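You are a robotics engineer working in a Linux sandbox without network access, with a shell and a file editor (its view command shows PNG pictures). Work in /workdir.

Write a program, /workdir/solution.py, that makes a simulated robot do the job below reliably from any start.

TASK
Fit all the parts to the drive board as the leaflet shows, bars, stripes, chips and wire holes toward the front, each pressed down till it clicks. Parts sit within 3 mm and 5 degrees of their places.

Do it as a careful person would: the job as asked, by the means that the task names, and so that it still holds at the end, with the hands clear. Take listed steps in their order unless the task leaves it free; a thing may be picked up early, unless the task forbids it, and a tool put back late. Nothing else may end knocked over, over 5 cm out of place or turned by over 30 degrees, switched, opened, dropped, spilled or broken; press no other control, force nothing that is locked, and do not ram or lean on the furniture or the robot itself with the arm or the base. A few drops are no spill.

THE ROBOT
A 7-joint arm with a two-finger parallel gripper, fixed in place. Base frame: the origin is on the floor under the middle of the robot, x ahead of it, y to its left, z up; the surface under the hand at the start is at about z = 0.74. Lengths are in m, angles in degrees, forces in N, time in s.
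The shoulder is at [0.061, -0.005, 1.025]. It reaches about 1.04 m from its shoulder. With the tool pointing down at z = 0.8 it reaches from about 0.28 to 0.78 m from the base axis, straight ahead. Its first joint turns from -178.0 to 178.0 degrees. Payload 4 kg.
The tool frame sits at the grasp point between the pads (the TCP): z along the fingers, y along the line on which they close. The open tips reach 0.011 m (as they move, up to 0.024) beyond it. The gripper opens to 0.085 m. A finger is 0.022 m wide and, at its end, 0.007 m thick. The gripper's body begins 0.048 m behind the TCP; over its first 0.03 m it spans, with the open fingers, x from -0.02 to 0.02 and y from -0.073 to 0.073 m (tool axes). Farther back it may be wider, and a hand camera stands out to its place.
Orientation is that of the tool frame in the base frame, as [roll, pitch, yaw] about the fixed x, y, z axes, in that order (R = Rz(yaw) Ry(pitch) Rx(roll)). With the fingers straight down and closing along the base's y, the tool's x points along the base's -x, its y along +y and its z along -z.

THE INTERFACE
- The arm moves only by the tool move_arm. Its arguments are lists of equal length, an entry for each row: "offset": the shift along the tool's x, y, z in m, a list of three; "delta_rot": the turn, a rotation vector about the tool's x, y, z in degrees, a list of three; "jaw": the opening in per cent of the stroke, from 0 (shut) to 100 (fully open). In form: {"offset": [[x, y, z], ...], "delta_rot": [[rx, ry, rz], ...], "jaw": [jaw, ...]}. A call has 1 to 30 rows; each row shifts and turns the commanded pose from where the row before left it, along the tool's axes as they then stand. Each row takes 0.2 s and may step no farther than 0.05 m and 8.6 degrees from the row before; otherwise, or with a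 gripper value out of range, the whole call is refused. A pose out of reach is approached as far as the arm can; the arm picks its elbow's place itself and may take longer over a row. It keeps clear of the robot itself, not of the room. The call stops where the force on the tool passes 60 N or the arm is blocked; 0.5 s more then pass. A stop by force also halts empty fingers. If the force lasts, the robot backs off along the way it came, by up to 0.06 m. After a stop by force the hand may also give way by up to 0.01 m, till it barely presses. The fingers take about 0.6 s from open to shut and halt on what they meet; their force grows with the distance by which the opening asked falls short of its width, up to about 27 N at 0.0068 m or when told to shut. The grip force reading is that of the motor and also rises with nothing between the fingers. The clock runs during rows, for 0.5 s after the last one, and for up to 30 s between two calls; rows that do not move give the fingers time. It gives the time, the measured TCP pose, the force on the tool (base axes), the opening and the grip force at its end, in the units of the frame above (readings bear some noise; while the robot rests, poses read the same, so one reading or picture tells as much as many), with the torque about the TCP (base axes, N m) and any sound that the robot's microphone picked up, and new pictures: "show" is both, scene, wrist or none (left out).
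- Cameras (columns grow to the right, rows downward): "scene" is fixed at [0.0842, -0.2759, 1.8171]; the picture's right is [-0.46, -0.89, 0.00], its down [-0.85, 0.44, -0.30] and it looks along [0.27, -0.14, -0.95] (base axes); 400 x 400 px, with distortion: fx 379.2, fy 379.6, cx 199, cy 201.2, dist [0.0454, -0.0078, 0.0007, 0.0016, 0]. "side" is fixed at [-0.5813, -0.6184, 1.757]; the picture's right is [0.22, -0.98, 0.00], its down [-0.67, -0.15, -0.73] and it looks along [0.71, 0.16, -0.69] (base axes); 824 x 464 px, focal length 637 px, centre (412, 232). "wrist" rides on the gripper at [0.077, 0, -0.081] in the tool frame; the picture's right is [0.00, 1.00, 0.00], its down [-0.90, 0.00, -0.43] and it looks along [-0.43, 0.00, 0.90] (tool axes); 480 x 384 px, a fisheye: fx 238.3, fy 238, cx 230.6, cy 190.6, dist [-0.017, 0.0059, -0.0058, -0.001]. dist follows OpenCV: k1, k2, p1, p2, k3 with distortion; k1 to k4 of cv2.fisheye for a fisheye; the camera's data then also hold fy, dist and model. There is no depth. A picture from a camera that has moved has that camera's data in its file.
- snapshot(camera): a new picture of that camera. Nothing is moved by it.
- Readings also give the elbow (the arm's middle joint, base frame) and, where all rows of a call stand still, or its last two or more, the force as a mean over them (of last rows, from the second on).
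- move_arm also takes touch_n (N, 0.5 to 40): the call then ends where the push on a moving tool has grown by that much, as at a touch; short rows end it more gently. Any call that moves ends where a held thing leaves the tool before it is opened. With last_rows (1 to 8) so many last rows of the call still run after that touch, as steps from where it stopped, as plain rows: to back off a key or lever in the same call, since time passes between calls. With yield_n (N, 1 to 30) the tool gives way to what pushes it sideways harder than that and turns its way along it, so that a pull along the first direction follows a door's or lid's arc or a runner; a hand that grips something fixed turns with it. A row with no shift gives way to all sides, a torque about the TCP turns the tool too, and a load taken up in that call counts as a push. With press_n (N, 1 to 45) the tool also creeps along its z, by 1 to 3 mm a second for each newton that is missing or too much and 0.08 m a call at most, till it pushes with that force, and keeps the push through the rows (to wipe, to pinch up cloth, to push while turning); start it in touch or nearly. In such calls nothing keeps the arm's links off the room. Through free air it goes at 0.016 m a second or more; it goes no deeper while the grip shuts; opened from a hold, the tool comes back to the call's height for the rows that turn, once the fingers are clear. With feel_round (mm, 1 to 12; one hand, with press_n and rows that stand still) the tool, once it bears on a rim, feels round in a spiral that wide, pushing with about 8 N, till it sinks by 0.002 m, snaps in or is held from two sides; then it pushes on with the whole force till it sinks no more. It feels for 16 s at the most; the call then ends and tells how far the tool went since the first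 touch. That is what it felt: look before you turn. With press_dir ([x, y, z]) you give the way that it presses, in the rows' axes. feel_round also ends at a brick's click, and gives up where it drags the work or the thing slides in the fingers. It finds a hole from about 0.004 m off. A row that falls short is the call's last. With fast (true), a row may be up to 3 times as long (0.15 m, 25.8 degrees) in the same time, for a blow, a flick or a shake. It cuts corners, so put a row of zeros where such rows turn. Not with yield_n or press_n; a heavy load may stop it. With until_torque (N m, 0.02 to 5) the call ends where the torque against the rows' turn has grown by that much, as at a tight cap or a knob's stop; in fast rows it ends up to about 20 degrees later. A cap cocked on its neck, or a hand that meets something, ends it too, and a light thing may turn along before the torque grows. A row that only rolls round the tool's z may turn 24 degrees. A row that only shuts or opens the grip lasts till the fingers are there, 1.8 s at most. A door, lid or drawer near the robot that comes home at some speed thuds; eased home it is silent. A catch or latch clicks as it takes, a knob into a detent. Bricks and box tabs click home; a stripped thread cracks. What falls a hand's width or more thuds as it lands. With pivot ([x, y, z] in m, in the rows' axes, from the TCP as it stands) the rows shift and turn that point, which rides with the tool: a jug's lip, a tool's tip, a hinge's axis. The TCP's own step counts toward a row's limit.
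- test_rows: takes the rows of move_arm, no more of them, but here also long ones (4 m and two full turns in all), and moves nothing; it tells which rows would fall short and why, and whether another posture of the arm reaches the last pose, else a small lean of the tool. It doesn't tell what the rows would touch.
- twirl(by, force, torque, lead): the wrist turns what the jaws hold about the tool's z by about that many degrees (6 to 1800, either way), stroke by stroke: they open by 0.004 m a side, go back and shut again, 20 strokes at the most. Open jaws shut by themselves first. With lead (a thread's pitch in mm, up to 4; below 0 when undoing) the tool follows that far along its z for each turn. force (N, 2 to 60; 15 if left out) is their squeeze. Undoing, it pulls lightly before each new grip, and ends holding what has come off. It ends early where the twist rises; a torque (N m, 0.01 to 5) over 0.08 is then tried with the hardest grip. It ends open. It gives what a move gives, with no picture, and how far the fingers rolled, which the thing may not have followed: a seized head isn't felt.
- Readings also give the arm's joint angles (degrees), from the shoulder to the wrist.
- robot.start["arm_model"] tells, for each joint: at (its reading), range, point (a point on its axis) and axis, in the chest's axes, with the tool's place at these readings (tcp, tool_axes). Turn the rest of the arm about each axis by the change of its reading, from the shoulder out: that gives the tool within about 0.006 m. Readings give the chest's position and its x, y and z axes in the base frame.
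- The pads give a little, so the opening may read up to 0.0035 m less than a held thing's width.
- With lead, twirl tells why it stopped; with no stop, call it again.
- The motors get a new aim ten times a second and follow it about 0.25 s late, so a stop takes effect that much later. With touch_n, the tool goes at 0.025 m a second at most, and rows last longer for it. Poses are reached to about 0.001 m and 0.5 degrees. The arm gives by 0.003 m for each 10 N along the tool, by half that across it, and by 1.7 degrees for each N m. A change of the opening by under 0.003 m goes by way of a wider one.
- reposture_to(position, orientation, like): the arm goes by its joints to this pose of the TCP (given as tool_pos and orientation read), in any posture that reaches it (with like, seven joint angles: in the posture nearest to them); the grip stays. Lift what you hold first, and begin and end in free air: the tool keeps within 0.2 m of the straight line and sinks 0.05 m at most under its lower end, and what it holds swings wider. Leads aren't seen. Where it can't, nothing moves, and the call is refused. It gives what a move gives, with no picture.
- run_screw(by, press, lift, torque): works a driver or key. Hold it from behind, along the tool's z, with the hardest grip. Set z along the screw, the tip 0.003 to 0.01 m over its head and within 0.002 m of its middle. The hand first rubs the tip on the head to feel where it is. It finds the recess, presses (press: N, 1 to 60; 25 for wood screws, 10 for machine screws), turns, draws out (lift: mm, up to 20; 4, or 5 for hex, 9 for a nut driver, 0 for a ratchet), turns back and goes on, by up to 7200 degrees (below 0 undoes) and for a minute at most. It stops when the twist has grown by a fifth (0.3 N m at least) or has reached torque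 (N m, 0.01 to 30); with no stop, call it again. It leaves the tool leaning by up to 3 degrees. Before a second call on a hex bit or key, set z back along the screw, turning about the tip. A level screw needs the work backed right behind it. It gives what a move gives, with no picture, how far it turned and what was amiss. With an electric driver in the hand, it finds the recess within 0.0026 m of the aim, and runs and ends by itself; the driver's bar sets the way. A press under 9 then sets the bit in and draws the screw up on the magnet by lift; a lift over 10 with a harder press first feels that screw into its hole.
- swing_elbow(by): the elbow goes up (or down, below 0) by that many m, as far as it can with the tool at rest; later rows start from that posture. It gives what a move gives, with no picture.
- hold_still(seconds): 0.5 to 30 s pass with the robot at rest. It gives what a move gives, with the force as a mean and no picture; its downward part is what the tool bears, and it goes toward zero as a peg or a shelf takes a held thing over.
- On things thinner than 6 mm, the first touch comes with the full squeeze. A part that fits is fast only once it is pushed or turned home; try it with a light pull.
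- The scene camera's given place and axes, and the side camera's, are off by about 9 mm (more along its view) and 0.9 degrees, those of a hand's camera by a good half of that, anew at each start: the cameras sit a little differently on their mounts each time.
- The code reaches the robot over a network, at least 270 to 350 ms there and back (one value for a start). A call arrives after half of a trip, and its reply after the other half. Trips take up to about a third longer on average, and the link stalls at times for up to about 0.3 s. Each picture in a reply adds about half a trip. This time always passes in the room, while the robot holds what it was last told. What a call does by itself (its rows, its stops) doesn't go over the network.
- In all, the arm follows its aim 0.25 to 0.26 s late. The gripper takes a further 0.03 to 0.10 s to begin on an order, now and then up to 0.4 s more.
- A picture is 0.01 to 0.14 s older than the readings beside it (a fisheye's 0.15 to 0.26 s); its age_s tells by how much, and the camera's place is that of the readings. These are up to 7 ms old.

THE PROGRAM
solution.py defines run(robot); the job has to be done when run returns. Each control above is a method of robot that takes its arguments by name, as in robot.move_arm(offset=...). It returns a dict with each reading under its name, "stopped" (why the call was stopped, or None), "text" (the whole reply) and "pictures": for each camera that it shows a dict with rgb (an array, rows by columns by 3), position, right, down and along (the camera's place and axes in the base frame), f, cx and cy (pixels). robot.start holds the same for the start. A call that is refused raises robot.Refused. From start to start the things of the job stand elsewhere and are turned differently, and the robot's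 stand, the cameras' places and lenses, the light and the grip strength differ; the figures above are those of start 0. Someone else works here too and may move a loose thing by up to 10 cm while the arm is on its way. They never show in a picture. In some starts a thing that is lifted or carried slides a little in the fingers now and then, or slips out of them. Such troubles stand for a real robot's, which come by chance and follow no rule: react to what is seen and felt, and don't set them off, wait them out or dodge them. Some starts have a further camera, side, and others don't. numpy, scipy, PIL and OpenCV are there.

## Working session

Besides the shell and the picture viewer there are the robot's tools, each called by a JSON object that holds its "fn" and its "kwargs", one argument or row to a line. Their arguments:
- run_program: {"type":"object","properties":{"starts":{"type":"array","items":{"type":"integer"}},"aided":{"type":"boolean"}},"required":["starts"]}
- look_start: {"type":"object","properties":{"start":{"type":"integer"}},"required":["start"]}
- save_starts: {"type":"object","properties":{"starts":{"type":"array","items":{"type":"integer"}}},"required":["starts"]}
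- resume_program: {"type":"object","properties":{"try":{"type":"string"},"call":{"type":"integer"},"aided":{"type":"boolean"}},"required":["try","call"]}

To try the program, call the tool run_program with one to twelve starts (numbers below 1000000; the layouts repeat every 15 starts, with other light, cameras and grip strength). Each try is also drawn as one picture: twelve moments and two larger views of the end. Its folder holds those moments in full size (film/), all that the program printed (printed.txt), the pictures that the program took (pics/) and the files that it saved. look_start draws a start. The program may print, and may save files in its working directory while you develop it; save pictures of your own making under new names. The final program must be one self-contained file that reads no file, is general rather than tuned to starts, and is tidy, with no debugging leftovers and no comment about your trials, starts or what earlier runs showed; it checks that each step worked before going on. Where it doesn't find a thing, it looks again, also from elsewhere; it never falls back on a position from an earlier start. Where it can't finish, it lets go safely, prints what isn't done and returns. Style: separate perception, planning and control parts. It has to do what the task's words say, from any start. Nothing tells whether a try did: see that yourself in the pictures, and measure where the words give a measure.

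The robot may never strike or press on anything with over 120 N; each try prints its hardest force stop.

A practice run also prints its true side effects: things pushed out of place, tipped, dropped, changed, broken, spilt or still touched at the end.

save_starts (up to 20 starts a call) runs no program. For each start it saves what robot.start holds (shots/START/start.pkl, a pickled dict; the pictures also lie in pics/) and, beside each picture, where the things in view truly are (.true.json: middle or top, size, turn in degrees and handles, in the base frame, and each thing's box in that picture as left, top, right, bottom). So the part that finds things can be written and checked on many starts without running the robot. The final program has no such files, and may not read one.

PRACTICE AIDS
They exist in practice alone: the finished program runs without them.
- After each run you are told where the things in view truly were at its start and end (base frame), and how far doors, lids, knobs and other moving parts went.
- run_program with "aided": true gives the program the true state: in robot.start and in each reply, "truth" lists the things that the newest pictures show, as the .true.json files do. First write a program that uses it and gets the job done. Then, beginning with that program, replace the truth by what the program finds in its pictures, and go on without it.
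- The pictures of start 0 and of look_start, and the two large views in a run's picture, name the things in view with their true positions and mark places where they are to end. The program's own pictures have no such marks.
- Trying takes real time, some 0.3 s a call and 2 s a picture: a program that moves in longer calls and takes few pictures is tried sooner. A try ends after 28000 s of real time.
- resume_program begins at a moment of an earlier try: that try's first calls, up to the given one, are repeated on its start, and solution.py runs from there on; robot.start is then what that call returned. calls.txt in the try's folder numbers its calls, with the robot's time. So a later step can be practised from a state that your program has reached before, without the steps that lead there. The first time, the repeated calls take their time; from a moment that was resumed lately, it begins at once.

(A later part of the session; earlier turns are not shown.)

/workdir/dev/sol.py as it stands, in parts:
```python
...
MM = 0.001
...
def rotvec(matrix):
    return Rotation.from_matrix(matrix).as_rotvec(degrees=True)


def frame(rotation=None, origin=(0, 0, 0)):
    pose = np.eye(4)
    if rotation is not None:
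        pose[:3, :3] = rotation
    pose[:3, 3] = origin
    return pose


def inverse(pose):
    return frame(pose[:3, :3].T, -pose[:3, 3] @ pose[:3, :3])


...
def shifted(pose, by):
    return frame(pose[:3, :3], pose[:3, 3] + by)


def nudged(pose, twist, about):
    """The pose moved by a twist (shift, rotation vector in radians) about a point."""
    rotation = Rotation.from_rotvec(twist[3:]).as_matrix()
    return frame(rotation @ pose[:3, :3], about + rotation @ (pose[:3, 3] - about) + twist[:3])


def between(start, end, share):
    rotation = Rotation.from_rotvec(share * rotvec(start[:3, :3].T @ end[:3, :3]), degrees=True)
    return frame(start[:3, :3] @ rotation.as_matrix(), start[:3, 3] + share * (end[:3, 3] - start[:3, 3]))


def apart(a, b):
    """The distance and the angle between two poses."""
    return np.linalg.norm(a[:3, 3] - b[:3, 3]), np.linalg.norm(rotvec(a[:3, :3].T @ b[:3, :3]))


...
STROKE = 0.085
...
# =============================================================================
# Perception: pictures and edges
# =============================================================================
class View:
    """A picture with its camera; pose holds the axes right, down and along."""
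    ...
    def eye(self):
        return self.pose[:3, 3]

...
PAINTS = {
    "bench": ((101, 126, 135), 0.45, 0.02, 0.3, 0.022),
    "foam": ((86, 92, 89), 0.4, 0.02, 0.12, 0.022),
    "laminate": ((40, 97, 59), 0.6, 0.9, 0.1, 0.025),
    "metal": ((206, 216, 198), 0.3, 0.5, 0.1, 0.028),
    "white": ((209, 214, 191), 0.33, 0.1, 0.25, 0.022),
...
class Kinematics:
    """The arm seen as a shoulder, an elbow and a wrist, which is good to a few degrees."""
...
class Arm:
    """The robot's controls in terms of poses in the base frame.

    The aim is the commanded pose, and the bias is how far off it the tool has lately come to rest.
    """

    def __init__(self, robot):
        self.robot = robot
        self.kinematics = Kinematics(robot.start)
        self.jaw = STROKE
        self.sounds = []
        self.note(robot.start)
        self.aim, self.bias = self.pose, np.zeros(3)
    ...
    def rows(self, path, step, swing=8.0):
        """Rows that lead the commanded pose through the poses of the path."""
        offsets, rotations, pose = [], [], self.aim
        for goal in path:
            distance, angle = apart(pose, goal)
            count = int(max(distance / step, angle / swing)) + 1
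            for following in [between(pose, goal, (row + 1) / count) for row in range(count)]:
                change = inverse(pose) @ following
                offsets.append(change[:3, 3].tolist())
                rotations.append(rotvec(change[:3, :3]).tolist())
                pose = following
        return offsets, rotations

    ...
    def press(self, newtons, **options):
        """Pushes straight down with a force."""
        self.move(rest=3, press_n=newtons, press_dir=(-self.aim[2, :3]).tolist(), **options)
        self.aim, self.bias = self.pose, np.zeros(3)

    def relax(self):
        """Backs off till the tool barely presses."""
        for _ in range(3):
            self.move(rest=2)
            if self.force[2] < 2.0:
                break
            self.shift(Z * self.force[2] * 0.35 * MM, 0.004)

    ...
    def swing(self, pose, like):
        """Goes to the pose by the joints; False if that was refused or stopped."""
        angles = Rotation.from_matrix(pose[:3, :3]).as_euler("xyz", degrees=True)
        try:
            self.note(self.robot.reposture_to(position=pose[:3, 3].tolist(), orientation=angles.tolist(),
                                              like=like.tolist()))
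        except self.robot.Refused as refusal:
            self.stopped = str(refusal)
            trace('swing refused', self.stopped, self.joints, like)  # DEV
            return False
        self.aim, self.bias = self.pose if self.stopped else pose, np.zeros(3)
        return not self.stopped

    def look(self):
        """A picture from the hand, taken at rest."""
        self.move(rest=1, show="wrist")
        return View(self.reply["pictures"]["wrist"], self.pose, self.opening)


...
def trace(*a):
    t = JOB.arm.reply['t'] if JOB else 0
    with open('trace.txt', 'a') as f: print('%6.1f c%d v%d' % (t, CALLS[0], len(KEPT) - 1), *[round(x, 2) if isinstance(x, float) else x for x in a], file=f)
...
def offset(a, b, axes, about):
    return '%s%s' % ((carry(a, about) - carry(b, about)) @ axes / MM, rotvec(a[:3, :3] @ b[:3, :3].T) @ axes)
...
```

```bash
cd /workdir; ls runs | tail -30
```

```text
009_start5
009_start6
009_start7
010_start10
010_start11
010_start12
010_start13
010_start14
010_start8
010_start9
011_start12
012_start12
012_start7
013_start1
013_start12
013_start7
014_start0
014_start1
014_start10
014_start11
014_start2
014_start3
014_start4
014_start5
014_start6
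014_start7
014_start8
014_start9
015_start0
016_start0
```

```bash
cd /workdir
cat runs/014_start{0,8,9,11}/replies.txt | tr '|' '\n' | grep -v -E '^ ?(t|tool_pos|orientation|force|wrist_torque|grip_width|gripper_force|joint angles|mean force):' | sed -E 's/[-0-9.]+/N/g' | sed -E "s/\{.*\}/{}/" | cut -c1-260 | sort | uniq -c | sort -rn | head -50
```

```text
   6951 N move_arm {} t: N 
   1743 N test_rows {} every row is in reach
    746  stops so far: N
    119  stopped in row N: the force on the tool changed by as much as was asked; the commanded pose now lies on the row's line, as far along as the tool got
     78  the tool went since the first touch: [N, N, N] 
     77  stopped in row N: it sank and bears again, or is held from two sides; the commanded pose is now the measured one
     67  heard: snap 
     44  stops so far: N 
     25 N swing_elbow {} t: N 
     19  out of reach, approached as far as the arm can: row N
     13 N reposture_to {} t: N 
      5 N test_rows {} would fall short: row N (row N: joint N at its end (N is at the shoulder); short by N m and N degrees; another posture of the arm reaches the last pose)
      5  the tool went since the first touch: [N, N, N]
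      4  out of reach, approached as far as the arm can: row N 
      4  heard: snap
      3 N test_rows {} would fall short: row N, N, N, N, N, N, N (row N: joint N at its end (N is at the shoulder); short by N m and N degrees; another posture of the arm reaches the last pose)
      3 N test_rows {} would fall short: row N, N (row N: joint N at its end (N is at the shoulder); short by N m and N degrees; another posture of the arm reaches the last pose)
      3  out of reach, approached as far as the arm can: row N (row N: joint N at its end (N is at the shoulder); short by N m and N degrees)
      2 N test_rows {} would fall short: row N, N, N, N, N, N (row N: joint N at its end (N is at the shoulder); short by N m and N degrees; another posture of the arm reaches the last pose)
      1 N test_rows {} would fall short: row N, N, N, N, N, N, N, N, N, N, N, N, N, N, N (row N: joint N at its end (N is at the shoulder); short by N m and N degrees; another posture of the arm reaches the last pose)
      1 N test_rows {} would fall short: row N, N, N, N, N, N, N, N, N, N, N, N, N (row N: joint N at its end (N is at the shoulder); short by N m and N degrees; another posture of the arm reaches the last pose)
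      1 N test_rows {} would fall short: row N, N, N, N, N, N, N, N, N, N, N, N (row N: joint N at its end (N is at the shoulder); short by N m and N degrees; another posture of the arm reaches the last pose)
      1 N test_rows {} would fall short: row N, N, N, N, N, N, N, N, N, N, N (row N: joint N at its end (N is at the shoulder); short by N m and N degrees; another posture of the arm reaches the last pose)
      1 N test_rows {} would fall short: row N, N, N, N, N, N, N, N, N, N (row N: joint N at its end (N is at the shoulder); short by N m and N degrees; another posture of the arm reaches the last pose)
      1 N test_rows {} would fall short: row N, N, N, N, N, N, N, N, N (row N: joint N at its end (N is at the shoulder); short by N m and N degrees; another posture of the arm reaches the last pose)
      1 N test_rows {} would fall short: row N, N, N, N, N, N, N, N (row N: joint N at its end (N is at the shoulder); short by N m and N degrees; another posture of the arm reaches the last pose)
      1 N test_rows {} would fall short: row N, N, N, N, N, N (row N: joint N, N at its end (N is at the shoulder); short by N m and N degrees; another posture of the arm reaches the last pose)
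      1 N test_rows {} would fall short: row N, N, N, N (row N: joint N, N at its end (N is at the shoulder); short by N m and N degrees; another posture of the arm reaches the last pose)
      1 N test_rows {} would fall short: row N (row N: joint N, N at its end (N is at the shoulder); short by N m and N degrees; another posture of the arm reaches the last pose)
      1  stopped: the arm was blocked (hand on something outside); the commanded pose is now the measured one
      1  stopped in row N: the held thing left the tool; the commanded pose is now the measured one
      1  heard: pop 
```

```bash
cd /workdir; cat dev/sumrun.py | head -30; sed -n 1,70p runs/014_start8/trace.txt | cut -c1-230
```

```text
import sys,re,glob
for d in sys.argv[1:]:
  for f in sorted(glob.glob(f'/workdir/runs/{d}*/trace.txt')):
    L=open(f).read().splitlines(); print('##',f.split('/')[-2],L[-1][:30])
    cur=None; out=[]
    for l in L:
        m=re.match(r'\s*([\d.]+) c(\d+) v(-?\d+) (.*)',l)
        if not m: continue
        t,c,v,r=float(m[1]),m[2],m[3],m[4]
        if r.startswith('====='):
            if cur: cur['dt']=t-cur['t']; out.append(cur)
            cur=dict(name=re.sub(r' cpu.*','',r[6:]),t=t,ev=[],moves=0)
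        elif cur is None: continue
        elif r.startswith('plan'): cur['moves']+=1
        elif r.startswith('>>'): cur['ev'].append('v%s '%v+re.sub(r'Setback: |the ','',r[3:])[:60])
        elif r.startswith(('CRASH','NOT DONE','unsure','home','pressed more','swing refused')): cur['ev'].append('v%s '%v+r[:50])
    print('  ',' '.join('%d:%.0f'%(o['moves'],o['dt']) for o in out))
    for o in out:
        if o['ev']: print('  ',o['name'],'|',' | '.join(o['ev'][:4]),'...%d'%len(o['ev']) if len(o['ev'])>4 else '')
  37.5 c21 v4 board [ 458.2 -402.7  740. ] -134.92 [ 0.3 -2.6  2.4] [-0.5  0.3 -0.6] 0.9
  92.9 c61 v14 parts 19 of 19 sought ['film capacitor', 'film capacitor', 'red fuse', 'blue fuse']
  92.9 c61 v14 ===== 0 film capacitor cpu 82
 128.3 c65 v15 see film capacitor 1 at [430. -67.   7.] tilt 90 flat col 0.94 edge 0.72 top 296 front inf moved [-0.1  0.5 -0.1][-0.   0.   0.4]
 136.6 c69 v16 see film capacitor 2 at [431. -67.   7.] tilt 90 flat col 0.91 edge 0.68 top 536 front inf moved [ 0.1 -0.2 -0. ][ 0.  -0.  -0.2]
 136.6 c69 v16 plan film capacitor x w32 lean -30>60 gaps 6.0 6.0 cost 4.0 FINAL
 138.9 c76 v16 unwind [-95.1  59.4 -25.4  62.2  32.7  56.6 129.6] would fall short: row 9, 10, 11, 12, 13, 14, 15, 16, 17, 18, 19, 20 (row 9: joint 7 at its end (1 is at the shoulder); short by 0.001 m and 3.0 degrees; another
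 165.6 c86 v17 see film capacitor 3 at [431. -67.   7.] tilt 90 flat col 0.80 edge 0.69 top 1077 front inf moved [ 0. -0.  0.][-0.   0.   0.2]
 172.6 c90 v17 grasp False [-0.7 -1.2 -0. ] [ 0.2 -0.1 -0.1]
 174.7 c91 v17 closed 31.9 32.0 [ 0.2 -0.1  0.2] 27.9
 176.2 c92 v17 lifted 31.9 [0.3 0.  0.4] []
 184.0 c96 v18 held 0.71 [-0.5  1.4  0.1][0.  1.3 0. ]
 184.0 c96 v18 board seen [-0.8  0.5  0.5][0.  0.  0.1]
 189.6 c99 v18 down True [ 0.2 -0.7  4.3] [ 0.5 -1.6 -1.1] []
 192.5 c100 v18 pressed stopped in row 3: it sank and bears again, or is h [-0.4  0.  -0.6] [-1.8  1.3  8. ] ['heard: snap'] ['the tool went since the first touch: [-0.0005, 0.001, -0.0038]', 'heard: snap']
 197.3 c103 v18 left [0.5 0.6 0.2] ['heard: snap']
 197.3 c103 v18 ===== 1 film capacitor cpu 85
 205.6 c108 v19 see film capacitor 1 at [-281.  131.    7.] tilt 90 flat col 0.85 edge 0.76 top 2636 front inf moved [-0.1 -0.1 -0.1][-0.  0. -0.]
 213.0 c112 v20 see film capacitor 2 at [-281.  131.    7.] tilt 90 flat col 0.57 edge 0.70 top 4824 front inf moved [0.1 0.  0.1][ 0. -0. -0.]
 213.0 c112 v20 plan film capacitor x w32 lean 15>15 gaps 6.0 6.0 cost 8.6 
 215.8 c113 v20 unwind [ -45.8   74.4  -60.3   50.1 -125.6  -59.2   11.1] every row is in reach
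 236.0 c121 v21 see film capacitor 3 at [-281.  131.    7.] tilt 90 flat col 0.66 edge 0.67 top 6563 front inf moved [-0.  -0.1 -0. ][-0.   0.  -0.2]
 242.5 c125 v21 grasp False [-0.1 -0.2  0.5] [ 1.  -0.7 -0.6]
 244.3 c126 v21 closed 32.2 32.0 [ 0.  -0.2  0.1] 27.7
 245.8 c127 v21 lifted 32.2 [-0.4  0.2 -0.7] []
 252.6 c131 v22 held 0.77 [-0.8  0.1  0.2][-0.  -0.8 -0.2]
 257.9 c134 v22 put True [ 1.1 -1.2  0.4] [-0.2  0.   0.1]
 268.4 c142 v23 see film capacitor 1 at [-361. -261.    7.] tilt 90 flat col 0.94 edge 0.75 top 420 front inf moved [ 0.1  0.  -0.4][ 0.1  0.2 -0.4]
 275.8 c146 v24 see film capacitor 2 at [-361. -260.    7.] tilt 90 flat col 0.77 edge 0.69 top 396 front inf moved [ 0.  -0.2  0.1][-0.   0.  -0.1]
 275.8 c146 v24 plan film capacitor x w32 lean -45>45 gaps 6.0 2.5 cost 4.7 FINAL
 283.8 c151 v25 see film capacitor 3 at [-361. -260.    7.] tilt 90 flat col 0.72 edge 0.67 top 953 front inf moved [ 0.1  0.  -0.1][ 0.  -0.  -0.4]
 290.5 c155 v25 grasp False [-0.4 -0.4  0.2] [-0.2  0.  -0.3]
 292.3 c156 v25 closed 31.8 32.0 [-0.1  0.1 -0.1] 27.5
 293.8 c157 v25 lifted 31.8 [0.3 0.6 0.6] []
 302.2 c161 v26 held 0.81 [2.4 1.  0.2][ 0.   7.9 -0.1]
 302.2 c161 v26 board seen [-0.1  0.4  0.3][ 0.2 -0.1  0. ]
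 307.5 c164 v26 down True [0.2 0.6 6.4] [-0.4 -0.3  0.5] []
 318.3 c165 v26 pressed stopped in row 3: it sank and bears again, or is h [ 0.7 -1.7 -0.8] [-1.1  0.6  8.2] ['heard: snap'] ['the tool went since the first touch: [0.0003, -0.0021, -0.0069]', 'heard: snap']
 323.1 c168 v26 left [ 0.1 -0.7  0.3] ['heard: snap']
 323.1 c168 v26 ===== 2 red fuse cpu 89
 324.9 c169 v26 unwind [ -78.9   40.4  -32.6  122.2  148.6   20.6 -131. ] every row is in reach
 349.4 c177 v27 see red fuse 1 at [  99. -173.    4.] tilt 90 flat col 0.51 edge 0.66 top 2578 front inf moved [ 0.2 -0.2 -0.1][-0.   0.   0.2]
 359.0 c181 v28 see red fuse 2 at [  99. -173.    4.] tilt 90 flat col 0.50 edge 0.60 top 4391 front inf moved [0.1 0.  0. ][ 0.  -0.   0.1]
 359.0 c181 v28 plan red fuse x w28 lean -0>0 gaps 6.0 6.0 cost 7.9 
 367.0 c186 v29 see red fuse 3 at [  99. -173.    4.] tilt 90 flat col 0.57 edge 0.69 top 6387 front inf moved [0.3 0.2 0.1][-0.   0.   0.1]
 373.2 c190 v29 grasp False [ 0.4 -0.1 -0. ] [ 0.2  0.1 -0.2]
 374.8 c191 v29 closed 28.9 28.0 [-0.2  0.1 -0.3] 27.7
 376.2 c192 v29 lifted 28.9 [-0.8 -0.2  0.6] []
 385.4 c196 v30 held 0.74 [-1.7  0.6  0.1][0.2 5.9 0.1]
 391.0 c199 v30 put True [-0.6  0.3  2.7] [ 0.5 -0.4  1.3]
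 401.8 c207 v31 see red fuse 1 at [-359. -261.    4.] tilt 90 flat col 0.71 edge 0.81 top 2549 front inf moved [-0.  -0.9 -2.7][-0.1  0.2  0.6]
 409.1 c211 v32 see red fuse 2 at [-359. -261.    4.] tilt 90 flat col 0.68 edge 0.72 top 5158 front inf moved [-0.2  0.4  0.3][-0.   0.  -0.1]
 409.1 c211 v32 plan red fuse x w28 lean 60>-30 gaps 6.0 6.0 cost 3.4 FINAL
 418.4 c216 v33 see red fuse 3 at [-359. -261.    4.] tilt 90 flat col 0.70 edge 0.75 top 6537 front inf moved [ 0.  0. -0.][ 0.  -0.   0.1]
 424.9 c220 v33 grasp False [-0.6  0.5  0.5] [0.5 0.1 0.3]
 426.5 c221 v33 closed 28.8 28.0 [ 0.1 -0.3  0.1] 27.6
 427.9 c222 v33 lifted 28.8 [-0.2  0.   0.4] []
 436.1 c226 v34 held 0.81 [-0.9  0.7  0.1][ 0.1 -1.9 -0.3]
 436.1 c226 v34 board seen [ 0.4 -0.3  0.8][-0.2 -0.1  0. ]
 441.1 c229 v34 down True [-1.1  0.4  6.6] [-0.4  0.2 -2.1] []
 452.6 c230 v34 pressed stopped in row 3: it sank and bears again, or is h [-0.7 -0.2 -0.8] [0.8 1.1 7.9] ['heard: snap'] ['the tool went since the first touch: [0.0004, -0.0005, -0.0059]', 'heard: snap']
 457.4 c233 v34 left [-1.   0.7 -0.5] ['heard: snap']
 457.4 c233 v34 ===== 3 blue fuse cpu 92
 466.0 c238 v35 see blue fuse 1 at [-433.  213.    4.] tilt 90 flat col 0.87 edge 0.79 top 1839 front inf moved [ 0.1 -0.3 -0. ][-0.   0.   0.5]
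 472.1 c242 v36 see blue fuse 2 at [-433.  213.    4.] tilt 90 flat col 0.86 edge 0.82 top 2904 front inf moved [ 0.   0.1 -0.1][ 0.  -0.  -0.1]
 472.1 c242 v36 plan blue fuse rough w33 lean 45>45 gaps 6.0 6.0 cost 15.1 
 486.7 c248 v37 see blue fuse 3 at [-433.  213.    4.] tilt 90 flat col 0.87 edge 0.85 top 4752 front inf moved [ 0.2  0.1 -0. ][-0.   0.  -0.2]
 493.1 c252 v37 grasp False [ 0.6 -0.5  0.4] [0.3 0.1 0.3]
 494.8 c253 v37 closed 33.2 33.0 [-0.1 -0.1  0.2] 27.6
 496.2 c254 v37 lifted 33.2 [0.3 0.3 0.2] []
```

```bash
cd /workdir; grep -h -B1 -A1 "move_arm.*out of reach" runs/014_start{0,8,9,11}/replies.txt | sed -E 's/\| (wrist_torque|gripper_force|grip_width)[^|]*//g; s/stops so far.*//' | cut -c1-420 | head -24; grep -h "swing_elbow" runs/014_start8/replies.txt | head -3 | cut -c1-420
```

```text
83 test_rows {'offset': 15, 'delta_rot': 15, 'jaw': 15} every row is in reach
84 move_arm {'offset': 27, 'delta_rot': 27, 'jaw': 27} t: 163.4 | tool_pos: [0.0703, -0.6679, 0.8202] | orientation: [-179.8, 29.8, -159.9] | force: [0.3, 0.9, -0.1] | joint angles: [-100.6, 84.0, 5.9, 2.2, -32.6, 108.0, -64.3] | out of reach, approached as far as the arm can: row 26 (row 26: joint 4 at its end (1 is at the shoulder); short by 0.006 m and 0.0 degrees)
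85 move_arm {'offset': 1, 'delta_rot': 1, 'jaw': 1} t: 164.6 | tool_pos: [0.0706, -0.667, 0.8108] | orientation: [-179.9, 29.9, -159.9] | force: [0.1, 0.8, -0.7] | joint angles: [-100.4, 82.8, 6.0, 6.8, -32.2, 105.3, -62.5]
--
193 move_arm {'offset': 3, 'delta_rot': 3, 'jaw': 3} t: 384.0 | tool_pos: [0.5318, 0.0218, 0.7969] | orientation: [-179.8, -49.4, 0.1] | force: [-0.1, -0.1, 0.0] | mean force: [0.09, 0.2, -0.23] | joint angles: [7.0, 48.7, 3.1, 145.8, -2.3, -63.7, -3.9]
194 move_arm {'offset': 6, 'delta_rot': 6, 'jaw': 6} t: 385.1 | tool_pos: [0.5318, 0.0218, 0.797] | orientation: [-179.8, -49.4, 0.1] | force: [0.2, 0.1, 0.1] | joint angles: [7.0, 48.6, 3.1, 145.8, -2.3, -63.7, -3.9] | out of reach, approached as far as the arm can: row 1 (row 1: joint 4 at its end (1 is at the shoulder); short by 0.005 m and 0.0 degrees)
195 move_arm {'offset': 3, 'delta_rot': 3, 'jaw': 3} t: 387.0 | tool_pos: [0.5318, 0.0218, 0.797] | orientation: [-179.8, -49.4, 0.1] | force: [0.0, 0.0, 0.0] | mean force: [-0.01, 0.11, 0.11] | joint angles: [7.0, 48.6, 3.1, 145.8, -2.3, -63.7, -3.9]
--
207 test_rows {'offset': 19, 'delta_rot': 19, 'jaw': 19} would fall short: row 1, 2, 3, 4, 5, 6, 7, 8, 9, 10, 11, 12, 13, 14, 15 (row 1: joint 4 at its end (1 is at the shoulder); short by 0.015 m and 0.0 degrees; another posture of the arm reaches the last pose)
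208 move_arm {'offset': 8, 'delta_rot': 8, 'jaw': 8} t: 392.8 | tool_pos: [0.5318, 0.0218, 0.797] | orientation: [-179.8, -49.4, 0.1] | force: [0.5, 0.0, -0.3] | joint angles: [7.0, 48.6, 3.1, 145.8, -2.3, -63.7, -3.9] | out of reach, approached as far as the arm can: row 1 (row 1: joint 4 at its end (1 is at the shoulder); short by 0.018 m and 0.0 degrees)
209 reposture_to {'position': [0.5562966826993674, 0.2316333368497135, 1.01], 'orientation': [179.9999999998961, -29.999999999969994, -4.401607615374418], 'like': [35.435462599997464, 19.462875272489413, 0.0, 97.70067666318033, 28.28542994776103, 42.527105798788455, -57.47966822522855]} t: 395.8 | tool_pos: [0.5551, 0.053, 0.8024] | orientation: [-169.4, -37.9, -20.6] | force: [-3.0, -2.3, 4.5] | joint angles: [17.0,
244 swing_elbow {'by': 0.3} t: 481.4 | tool_pos: [0.8485, -0.1762, 0.8228] | orientation: [-179.7, -60.2, -46.2] | force: [-0.3, 0.0, 0.5] | wrist_torque: [0.01, 0.03, 0.0] | grip_width: 0.0448 | gripper_force: 0.1 | joint angles: [19.5, 69.8, 38.0, 71.4, 60.7, 17.1, -117.1] | out of reach, approached as far as the arm can: row 1
321 swing_elbow {'by': 0.3} t: 632.5 | tool_pos: [0.5226, 0.0659, 0.7796] | orientation: [-179.9, -60.1, -75.3] | force: [-0.4, -0.1, 0.1] | wrist_torque: [-0.02, 0.0, -0.02] | grip_width: 0.0285 | gripper_force: 27.7 | joint angles: [44.9, 62.9, 8.9, 91.6, 49.4, 67.9, -151.4]
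420 swing_elbow {'by': 0.3} t: 824.9 | tool_pos: [0.5212, 0.0741, 0.7812] | orientation: [179.9, -59.9, -75.3] | force: [-0.4, -1.1, 0.0] | wrist_torque: [0.0, 0.04, -0.02] | grip_width: 0.0289 | gripper_force: 27.9 | joint angles: [42.8, 62.7, 4.4, 90.6, 51.5, 71.2, -152.9]
```

```bash
cd /workdir; python3 dev/sumrun.py 014_start0 014_start8 014_start9 014_start11 2>&1 | cut -c1-330; cat dev/s2.py | head -30
```

```text
## 014_start0 8083.0 c4642 v1052 ===== end
   1:92 1:1356 2:157 3:270 4:197 1:73 1:63 1:99 1:64 1:1258 0:1450 4:923 1:75 0:1455 1:73 1:54 1:58 3:204 1:66
   1 film capacitor | v28 film capacitor slipped out of fingers. | v55 film capacitor is not where it was. | v82 film capacitor is not where it was. | v109 film capacitor is not where it was. ...11
   3 blue fuse | v230 pressed more [-7.9 -1.9 -3.3] [-4.   5.4 17.7] [] | v233 unsure 26.94 -9.21 50.75 | v233 blue fuse has not stayed in its socket. | v239 a finger touched something on way to blue fuse. 
   4 orange fuse | v249 orange fuse lies otherwise than it seemed. | v255 orange fuse is not where it was. 
   7 4-way connector | v272 4-way connector is not where it was. 
   9 relay | v287 pressed more [ 1.9 -1.9  2.4] [-3.5  3.1 16. ] [] | v292 relay is not where it was. | v296 relay is not where it was. | v300 relay is not where it was. ...12
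   10 relay | v484 no relay is to be found. | v507 no relay is to be found. | v530 no relay is to be found. | v553 no relay is to be found. ...11
   11 red card | v708 ring inductor is not where it was. | v712 red card is not where it was. | v725 there is no way to take red card. | v730 there is no way to take red card. ...8
   13 ring inductor | v814 no ring inductor is to be found. | v837 no ring inductor is to be found. | v860 no ring inductor is to be found. | v883 no ring inductor is to be found. ...11
   17 round capacitor | v1040 round capacitor is not where it was. 
## 014_start8 3087.1 c1610 v271 ===== end
   1:104 2:126 2:134 3:198 3:190 1:68 1:64 1:59 1:94 1:86 1:53 1:219 2:646 1:73 1:60 1:84 2:264 4:371 1:101
   3 blue fuse | v41 blue fuse has slid too far in fingers. 
   4 orange fuse | v53 orange fuse has slid too far in fingers. 
   11 red card | v94 red card is not where it was. | v100 red card is not where it was. | v108 red card is not where it was. | v112 pressed more [ 0.7  1.7 -0.3] [-1.  -0.3 17.3] ['h 
   12 purple card | v127 pressed more [ 1.3 -0.6  2.5] [-0.4  5.5 19.4] [] | v131 purple card is not where it was. | v135 purple card is not where it was. | v142 purple card is not where it was. ...9
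   16 round capacitor | v219 pressed more [4.5 0.4 1. ] [-4.2  4.5 14.7] [] | v224 round capacitor is not where it was. 
   17 round capacitor | v235 round capacitor is not where it was. | v255 round capacitor is not where it was. 
## 014_start9 2222.2 c1119 v163 ===== end
   1:95 1:74 2:125 2:133 2:111 1:56 1:87 1:66 1:56 1:61 2:156 1:71 1:80 1:55 2:126 2:317 2:139 3:267 1:56
   2 red fuse | v26 arm was stopped on its way (None). 
   12 purple card | v91 pressed more [ 1.   0.9 -0.1] [-1.9 -3.2 19.2] ['h 
   14 power module | v99 power module has slid too far in fingers. 
   15 heat sink | v108 heat sink is not where it was. | v114 heat sink lies otherwise than it seemed. | v120 heat sink is not where it was. | v125 heat sink is not where it was. ...5
   16 round capacitor | v138 round capacitor lies otherwise than it seemed. 
   17 round capacitor | v155 round capacitor does not go into its socket. 
## 014_start11 2618.7 c1302 v198 ===== end
   2:150 3:254 2:117 2:122 3:151 2:130 1:62 1:50 1:91 1:53 1:95 1:91 1:64 1:82 1:54 1:59 4:533 2:272 1:94
   4 orange fuse | v65 orange fuse is not where it was. 
   11 red card | v109 red card is not where it was. 
   16 round capacitor | v137 pressed more [ 1.7 -1.8  1.1] [-4.4  5.1 15. ] [] | v141 round capacitor is not where it was. | v147 arm was stopped on its way (None). | v147 arm was stopped on its way (None). ...12
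   17 round capacitor | v182 round capacitor lies otherwise than it seemed. 
import re,sys,glob,numpy as np
np.set_printoptions(suppress=True,precision=1,linewidth=200)
def vecs(s): return [np.array(x.split(),float) for x in re.findall(r'\[([-\d. e+]+)\]',s)]
for f in sorted(sum([glob.glob('/workdir/runs/%s/trace.txt'%a) for a in sys.argv[1:]],[])):
    print('#',f.split('/')[-2])
    for l in open(f):
        m=re.match(r'\s*([\d.]+) c(\d+) v(-?\d+) (.*)',l)
        if not m: continue
        t,v,r=float(m[1]),m[3],m[4]
        if r.startswith('plan'): plan=re.sub(r' gaps.*','',r[5:]).replace(' lean','').replace('capacitor','').replace('connector','')
        elif r.startswith('held'): held=r[5:]
        elif r.startswith('down'): down=vecs(r)[0]; t0=t
        elif r.startswith('pressed') and not r.startswith('pressed more'):
            h=vecs(held); print('v%s %-24s %s %5.1f %5.1f r%5.1f | z%4.1f | %s %s %.0fs'%(v,plan[:24],held[:4],h[0][0],h[0][1],h[1][1],down[2],' '.join('%4.1f'%x for x in vecs(r)[0]),'snap' if 'snap' in r else 'NO',t-t0))
```

```bash
cd /workdir; cat runs/016_start0/printed.txt | cut -c1-150 | tail -16; grep -h "lifted" runs/014_start{0,8,9,11}/trace.txt | awk -F'[][]' '{split($2,a," "); print a[3]}' | sort -n | head -8 | tr '\n' ' '; grep -h -A6 "press_n': 25" runs/014_start11/replies.txt | sed -E 's/\| (wrist_torque|gripper_force|grip_width|joint angles)[^|]*//g; s/stops so far.*//' | cut -c1-260 | head -8; cat dev/t7.out | tail -20 | cut -c1-200
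```

```text
closed d [0. 0. 0.] rot [ 0.1  0.  -0. ] F [0.  1.  1.8] T [ 1.5  1.6 10. ] w 15.3
press d [-0.   0.  -0.1] rot [ 0.  -0.1 -0. ] F [-2.5  0.9  8.9] T [-0.7  1.2  9. ] w 15.3
rock 4 d [-0.3  1.4 -0.2] rot [-3.6 -0.3 -0.2] F [-3.9  0.9 10.6] T [ 23.7 -11.3  11. ] w 15.3
rock 8 d [-0.1  3.1 -0.1] rot [-7.3 -0.2 -0.1] F [-4.2  0.4 10.6] T [ 44.9 -10.4   8. ] w 15.7
rock 12 d [0.1 4.5 0.3] rot [-11.3  -0.2  -0.2] F [-4.5 -0.4  9.4] T [ 34.4 -17.7 -13. ] w 15.1
rock 16 d [0.6 6.3 0.9] rot [-15.8  -0.   -0.6] F [-4.  -0.8  9.3] T [ 8.1 -7.7 -4. ] w 14.7
rock 20 d [1.2 7.2 2. ] rot [-20.3  -0.2  -0.5] F [-4.3 -0.5 10.9] T [-10.2  -9.5  -5. ] w 14.7
rock 24 d [2.  9.  2.4] rot [-24.3  -0.2  -0.4] F [-1.4 -1.   8.3] T [-11.2  -6.   -1. ] w 14.7
rock 28 d [ 2.3 11.1  1.4] rot [-28.3  -0.1  -0.1] F [-4.4 -0.3 10.6] T [-15.8  -0.5  -2. ] w 14.7
up d [ 2.2 11.1  1.4] rot [-28.4  -0.   -0.3] F [-2.  -0.   7.5] T [-1.7  4.7  2. ] w 14.7
up d [ 2.2 11.1  1.4] rot [-28.5   0.1  -0.3] F [-1.1 -1.7  3. ] T [-9.6  2.9 -3. ] w 14.7
up d [ 3.1 13.5  4.6] rot [-28.3  -0.1  -0.1] F [-0.1 -0.1 -0.1] T [2.2 0.4 1. ] w 14.7
-5.3 -2.6 -2.5 -1.9 -1.5 -1.5 -1.3 -1.1 931 move_arm {'offset': 3, 'delta_rot': 3, 'jaw': 3, 'press_n': 25, 'press_dir': [0.024432178152653156, -0.01221335393565436, 0.999626881719554]} t: 1788.2 | tool_pos: [0.4588, -0.4795, 0.8057] | orientation: [179.2, 1.4, -47.5] | force: [-6.4, 7.9, 22.4] | me
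932 move_arm {'offset': 2, 'delta_rot': 2, 'jaw': 2} t: 1789.4 | tool_pos: [0.4587, -0.4794, 0.8057] | orientation: [179.2, 1.4, -47.5] | force: [-6.3, 7.3, 22.3] | mean force: [-6.22, 7.18, 22.11] 
933 move_arm {'offset': 2, 'delta_rot': 2, 'jaw': 2} t: 1790.7 | tool_pos: [0.4587, -0.4795, 0.8057] | orientation: [179.3, 1.4, -47.4] | force: [-3.2, 4.2, 12.7] 
934 move_arm {'offset': 2, 'delta_rot': 2, 'jaw': 2} t: 1791.9 | tool_pos: [0.4587, -0.4794, 0.8057] | orientation: [179.3, 1.4, -47.4] | force: [-2.6, 4.7, 11.9] | mean force: [-3.63, 4.12, 12.22] 
935 move_arm {'offset': 2, 'delta_rot': 2, 'jaw': 2} t: 1793.1 | tool_pos: [0.4587, -0.4794, 0.8057] | orientation: [179.3, 1.4, -47.4] | force: [-1.4, 2.0, 7.8] 
936 move_arm {'offset': 2, 'delta_rot': 2, 'jaw': 2} t: 1794.4 | tool_pos: [0.4587, -0.4794, 0.8057] | orientation: [179.3, 1.4, -47.4] | force: [-2.8, 2.5, 6.3] | mean force: [-1.99, 2.03, 6.48] 
937 move_arm {'offset': 1, 'delta_rot': 1, 'jaw': 1} t: 1795.4 | tool_pos: [0.4587, -0.4794, 0.8057] | orientation: [179.3, 1.4, -47.4] | force: [-0.9, 2.0, 3.3] 
1 19 7 68s film capacitor t90 (7 0 0) top 173 fr inf; 4-way connector t21 (9 139 180) top 184 fr 286
0 19 7 78s 
2 19 6 61s relay t0 (2 13 3) top 1479 fr 714
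3 19 6 55s 
4 19 6 64s 
5 19 7 67s 
```

```bash
cd /workdir; cp -r dev/src /tmp/src_ctx7; cat > dev/src/80_arm.py <<'E'


# =============================================================================
# Control: the arm
# =============================================================================

class Arm:
    """The robot's controls in terms of poses in the base frame.

    The aim is the commanded pose, and the bias is the twist by which the tool has lately come to rest off it.
    """

    def __init__(self, robot):
        self.robot = robot
        self.kinematics = Kinematics(robot.start)
        self.jaw = STROKE
        self.clicked, self.pops = False, []
        self.note(robot.start)
        self.aim, self.bias = self.pose, np.zeros(6)

    def note(self, reply):
        self.reply = reply
        self.pose = frame(Rotation.from_euler("xyz", reply["orientation"], degrees=True).as_matrix(),
                          reply["tool_pos"])
        self.joints = np.array(reply["joint angles"])
        self.opening = max(reply["grip_width"], 0.0)
        self.force = np.array(reply.get("mean force", reply["force"]))
        self.stopped = reply["stopped"]
        sounds = " ".join(line for line in reply["text"].splitlines() if line.startswith("heard"))
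        for sound in re.findall("snap|click|pop", sounds):
            self.clicked = sound != "pop"
            if not self.clicked:
                self.pops.append(self.pose[:3, 3])
        if sounds: trace('sound', sounds)  # DEV

    def settle(self, aim, trust=1.0):
        """Takes a pose for the commanded one, and learns from how far the tool rests off it."""
        miss = np.r_[(self.pose - aim)[:3, 3], np.radians(rotvec(self.pose[:3, :3] @ aim[:3, :3].T))]
        self.aim, self.bias = aim, trust * miss + (1 - trust) * self.bias

    def near(self, pose):
        distance, angle = apart(pose, self.pose)
        return distance < 0.01 and angle < 5

    def rows(self, path, step, swing=8.0):
        """Rows that lead the commanded pose through the poses of the path."""
        offsets, rotations, pose = [], [], self.aim
        for goal in path:
            distance, angle = apart(pose, goal)
            count = int(max(distance / step, angle / swing)) + 1
            for following in [between(pose, goal, (row + 1) / count) for row in range(count)]:
                change = inverse(pose) @ following
                offsets.append(change[:3, 3].tolist())
                rotations.append(rotvec(change[:3, :3]).tolist())
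                pose = following
        return offsets, rotations

    def send(self, offsets, rotations, **options):
        """Runs rows; False if the arm was stopped or fell short."""
        for first in range(0, len(offsets), 30):
            chunk = slice(first, first + 30)
            self.note(self.robot.move_arm(offset=offsets[chunk], delta_rot=rotations[chunk],
                                          jaw=[100 * self.jaw / STROKE] * len(offsets[chunk]), **options))
            if self.stopped or "out of reach" in self.reply["text"]:
                return False
        return True

    def rest(self, rows, **options):
        still = [[0, 0, 0]] * rows
        if not self.send(still, still, **options):
            self.settle(self.pose)

    def move(self, *path, step=0.04, **options):
        """Moves through the poses; False if the arm was stopped or didn't get there."""
        start, goal = self.aim, path[-1]
        if self.send(*self.rows(path, step), **options):
            if not self.near(goal):
                self.rest(3)
                trace('lag', offset(self.pose, goal, np.eye(3), np.zeros(3)), self.joints)  # DEV
            if self.near(goal):
                self.settle(goal, np.clip(apart(start, goal)[0] / 0.03, 0.6, 1))
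            else:
                self.settle(self.pose)
            return True
        if "row's line" in self.reply["text"]:
            line = (goal - start)[:3, 3]
            self.settle(between(start, goal, np.clip((self.pose - start)[:3, 3] @ line / (line @ line), 0, 1)))
        else:
            self.settle(self.pose)
        return not self.stopped and self.near(goal)

    def steer(self, goal, step, **options):
        """A short straight move that allows for the bias."""
        return self.move(nudged(goal, -self.bias, goal[:3, 3]), step=step, **options)

    def shift(self, by, step, **options):
        return self.move(shifted(self.aim, by), step=step, **options)

    def press(self, newtons, **options):
        """Pushes straight down with a force."""
        self.rest(3, press_n=newtons, press_dir=(-self.aim[2, :3]).tolist(), **options)
        self.settle(self.pose)

    def press_till_click(self, newtons):
        """Pushes down, and gives way to the side load that makes a part bind."""
        for _ in range(4):
            self.press(newtons)
            trace('press', self.pose[:3, 3] / MM, self.force, self.clicked)  # DEV
            aside = self.force * (1, 1, 0)
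            if self.clicked or np.linalg.norm(aside) < 1.5:
                break
            self.shift(aside * 0.3 * MM, 0.002)

    def relax(self):
        """Backs off till the tool barely presses."""
        for _ in range(4):
            self.rest(2)
            if self.force[2] < 2.0:
                break
            self.shift(self.force * (0.2, 0.2, 0.45) * MM, 0.004)
            self.settle(self.pose)

    def raise_elbow(self):
        self.note(self.robot.swing_elbow(by=0.3))

    def can_follow(self, path):
        offsets, rotations = self.rows(path[:-3:1 + len(path) // 24] + path[-3:], step=1.0, swing=90.0)
        try:
            reply = self.robot.test_rows(offset=offsets, delta_rot=rotations, jaw=[100] * len(offsets))
        except self.robot.Refused:
            return False
        self.tested = reply["text"]  # DEV
        return "would fall short" not in reply

    def set_jaw(self, opening):
        self.jaw = float(np.clip(opening, 0, STROKE))
        self.rest(3)

    def swing(self, pose, like):
        """Goes to the pose by the joints; False if that was refused or stopped."""
        angles = Rotation.from_matrix(pose[:3, :3]).as_euler("xyz", degrees=True)
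        try:
            self.note(self.robot.reposture_to(position=pose[:3, 3].tolist(), orientation=angles.tolist(),
                                              like=like.tolist()))
        except self.robot.Refused:
            trace('swing refused', self.joints, like)  # DEV
            return False
        self.settle(self.pose if self.stopped else pose)
        return not self.stopped

    def look(self):
        """A picture from the hand, taken at rest."""
        self.rest(1, show="wrist")
        return View(self.reply["pictures"]["wrist"], self.pose, self.opening)
E
grep -h "swing refused" runs/014_start*/trace.txt | head -3; grep -h -A1 "press_n': 18" runs/014_start8/replies.txt | sed -E 's/\| (wrist_torque|gripper_force|grip_width|joint angles)[^|]*//g; s/stops so far.*//; s/.press_dir[^]]*.//' | cut -c1-330 | head -9; grep -h -A2 "press_n': 25" runs/014_start8/replies.txt | sed -E 's/\| (wrist_torque|gripper_force|grip_width|joint angles)[^|]*//g; s/stops so far.*//; s/.press_dir[^]]*.//' | cut -c1-260 | head -12
```

```text
100 move_arm {'offset': 3, 'delta_rot': 3, 'jaw': 3, 'press_n': 18, , 'feel_round': 3} t: 192.5 | tool_pos: [0.4315, -0.4002, 0.7976] | orientation: [178.9, -61.3, -44.0] | force: [-0.4, -0.2, 0.2] | mean force: [-1.78, 1.31, 7.95] | the tool went since the first touch: [-0.0005, 0.001, -0.0038] | heard: snap | stopped in row 3:
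101 move_arm {'offset': 2, 'delta_rot': 2, 'jaw': 2} t: 193.7 | tool_pos: [0.4315, -0.4001, 0.7976] | orientation: [178.9, -61.3, -44.0] | force: [-1.7, -0.8, 0.0] | mean force: [0.05, -0.18, 0.25] 
--
165 move_arm {'offset': 3, 'delta_rot': 3, 'jaw': 3, 'press_n': 18, , 'feel_round': 3} t: 318.3 | tool_pos: [0.4023, -0.4339, 0.8076] | orientation: [-179.9, -39.6, -44.9] | force: [0.3, 0.9, 0.6] | mean force: [-1.09, 0.64, 8.18] | the tool went since the first touch: [0.0003, -0.0021, -0.0069] | heard: snap | stopped in row 3:
166 move_arm {'offset': 2, 'delta_rot': 2, 'jaw': 2} t: 319.5 | tool_pos: [0.4023, -0.4339, 0.8076] | orientation: [-179.9, -39.6, -44.9] | force: [-0.3, 0.9, 0.6] | mean force: [0.02, 0.23, 0.57] 
--
230 move_arm {'offset': 3, 'delta_rot': 3, 'jaw': 3, 'press_n': 18, , 'feel_round': 3} t: 452.6 | tool_pos: [0.4198, -0.3894, 0.8037] | orientation: [179.5, 30.5, -45.8] | force: [0.6, 0.7, -0.5] | mean force: [0.76, 1.11, 7.89] | the tool went since the first touch: [0.0004, -0.0005, -0.0059] | heard: snap | stopped in row 3: i
231 move_arm {'offset': 2, 'delta_rot': 2, 'jaw': 2} t: 453.8 | tool_pos: [0.4198, -0.3894, 0.8037] | orientation: [179.4, 30.5, -45.8] | force: [-0.3, 0.9, 1.1] | mean force: [-0.18, 0.34, 0.29] 
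--
760 move_arm {'offset': 3, 'delta_rot': 3, 'jaw': 3, 'press_n': 25, } t: 1477.3 | tool_pos: [0.388, -0.4879, 0.8239] | orientation: [-178.9, 6.2, -135.2] | force: [-0.8, 1.3, 20.7] | mean force: [-0.97, -0.31, 17.31] | heard: snap
761 move_arm {'offset': 2, 'delta_rot': 2, 'jaw': 2} t: 1478.6 | tool_pos: [0.3881, -0.488, 0.8238] | orientation: [-178.9, 6.2, -135.2] | force: [-0.9, 1.8, 20.7] | mean force: [-0.87, 1.42, 21.35] 
762 move_arm {'offset': 2, 'delta_rot': 2, 'jaw': 2} t: 1479.8 | tool_pos: [0.3878, -0.4875, 0.8239] | orientation: [-179.0, 6.1, -135.1] | force: [1.2, -1.6, 10.0] 
--
847 move_arm {'offset': 3, 'delta_rot': 3, 'jaw': 3, 'press_n': 25, } t: 1645.4 | tool_pos: [0.3762, -0.4585, 0.8256] | orientation: [-180.0, 14.8, 43.5] | force: [-0.8, 6.5, 23.8] | mean force: [-0.44, 5.52, 19.41] 
848 move_arm {'offset': 2, 'delta_rot': 2, 'jaw': 2} t: 1646.6 | tool_pos: [0.3761, -0.4585, 0.8255] | orientation: [-180.0, 14.8, 43.5] | force: [-2.4, 5.7, 23.5] | mean force: [-0.86, 5.69, 23.43] 
849 move_arm {'offset': 3, 'delta_rot': 3, 'jaw': 3} t: 1648.1 | tool_pos: [0.3756, -0.458, 0.8254] | orientation: [179.9, 14.9, 43.2] | force: [1.5, 3.5, 11.7] 
--
1300 move_arm {'offset': 3, 'delta_rot': 3, 'jaw': 3, 'press_n': 25, } t: 2458.1 | tool_pos: [0.4989, -0.4416, 0.8059] | orientation: [178.5, 9.3, -3.5] | force: [-6.0, 5.7, 21.1] | mean force: [-4.24, 4.46, 14.74] 
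1301 move_arm {'offset': 2, 'delta_rot': 2, 'jaw': 2} t: 2459.3 | tool_pos: [0.4989, -0.4416, 0.8058] | orientation: [178.5, 9.3, -3.5] | force: [-6.4, 5.8, 21.6] | mean force: [-5.92, 5.68, 21.3] 
1302 move_arm {'offset': 2, 'delta_rot': 2, 'jaw': 2} t: 2460.5 | tool_pos: [0.4988, -0.4416, 0.8059] | orientation: [178.6, 9.2, -3.5] | force: [-3.9, 2.9, 11.0] 
```

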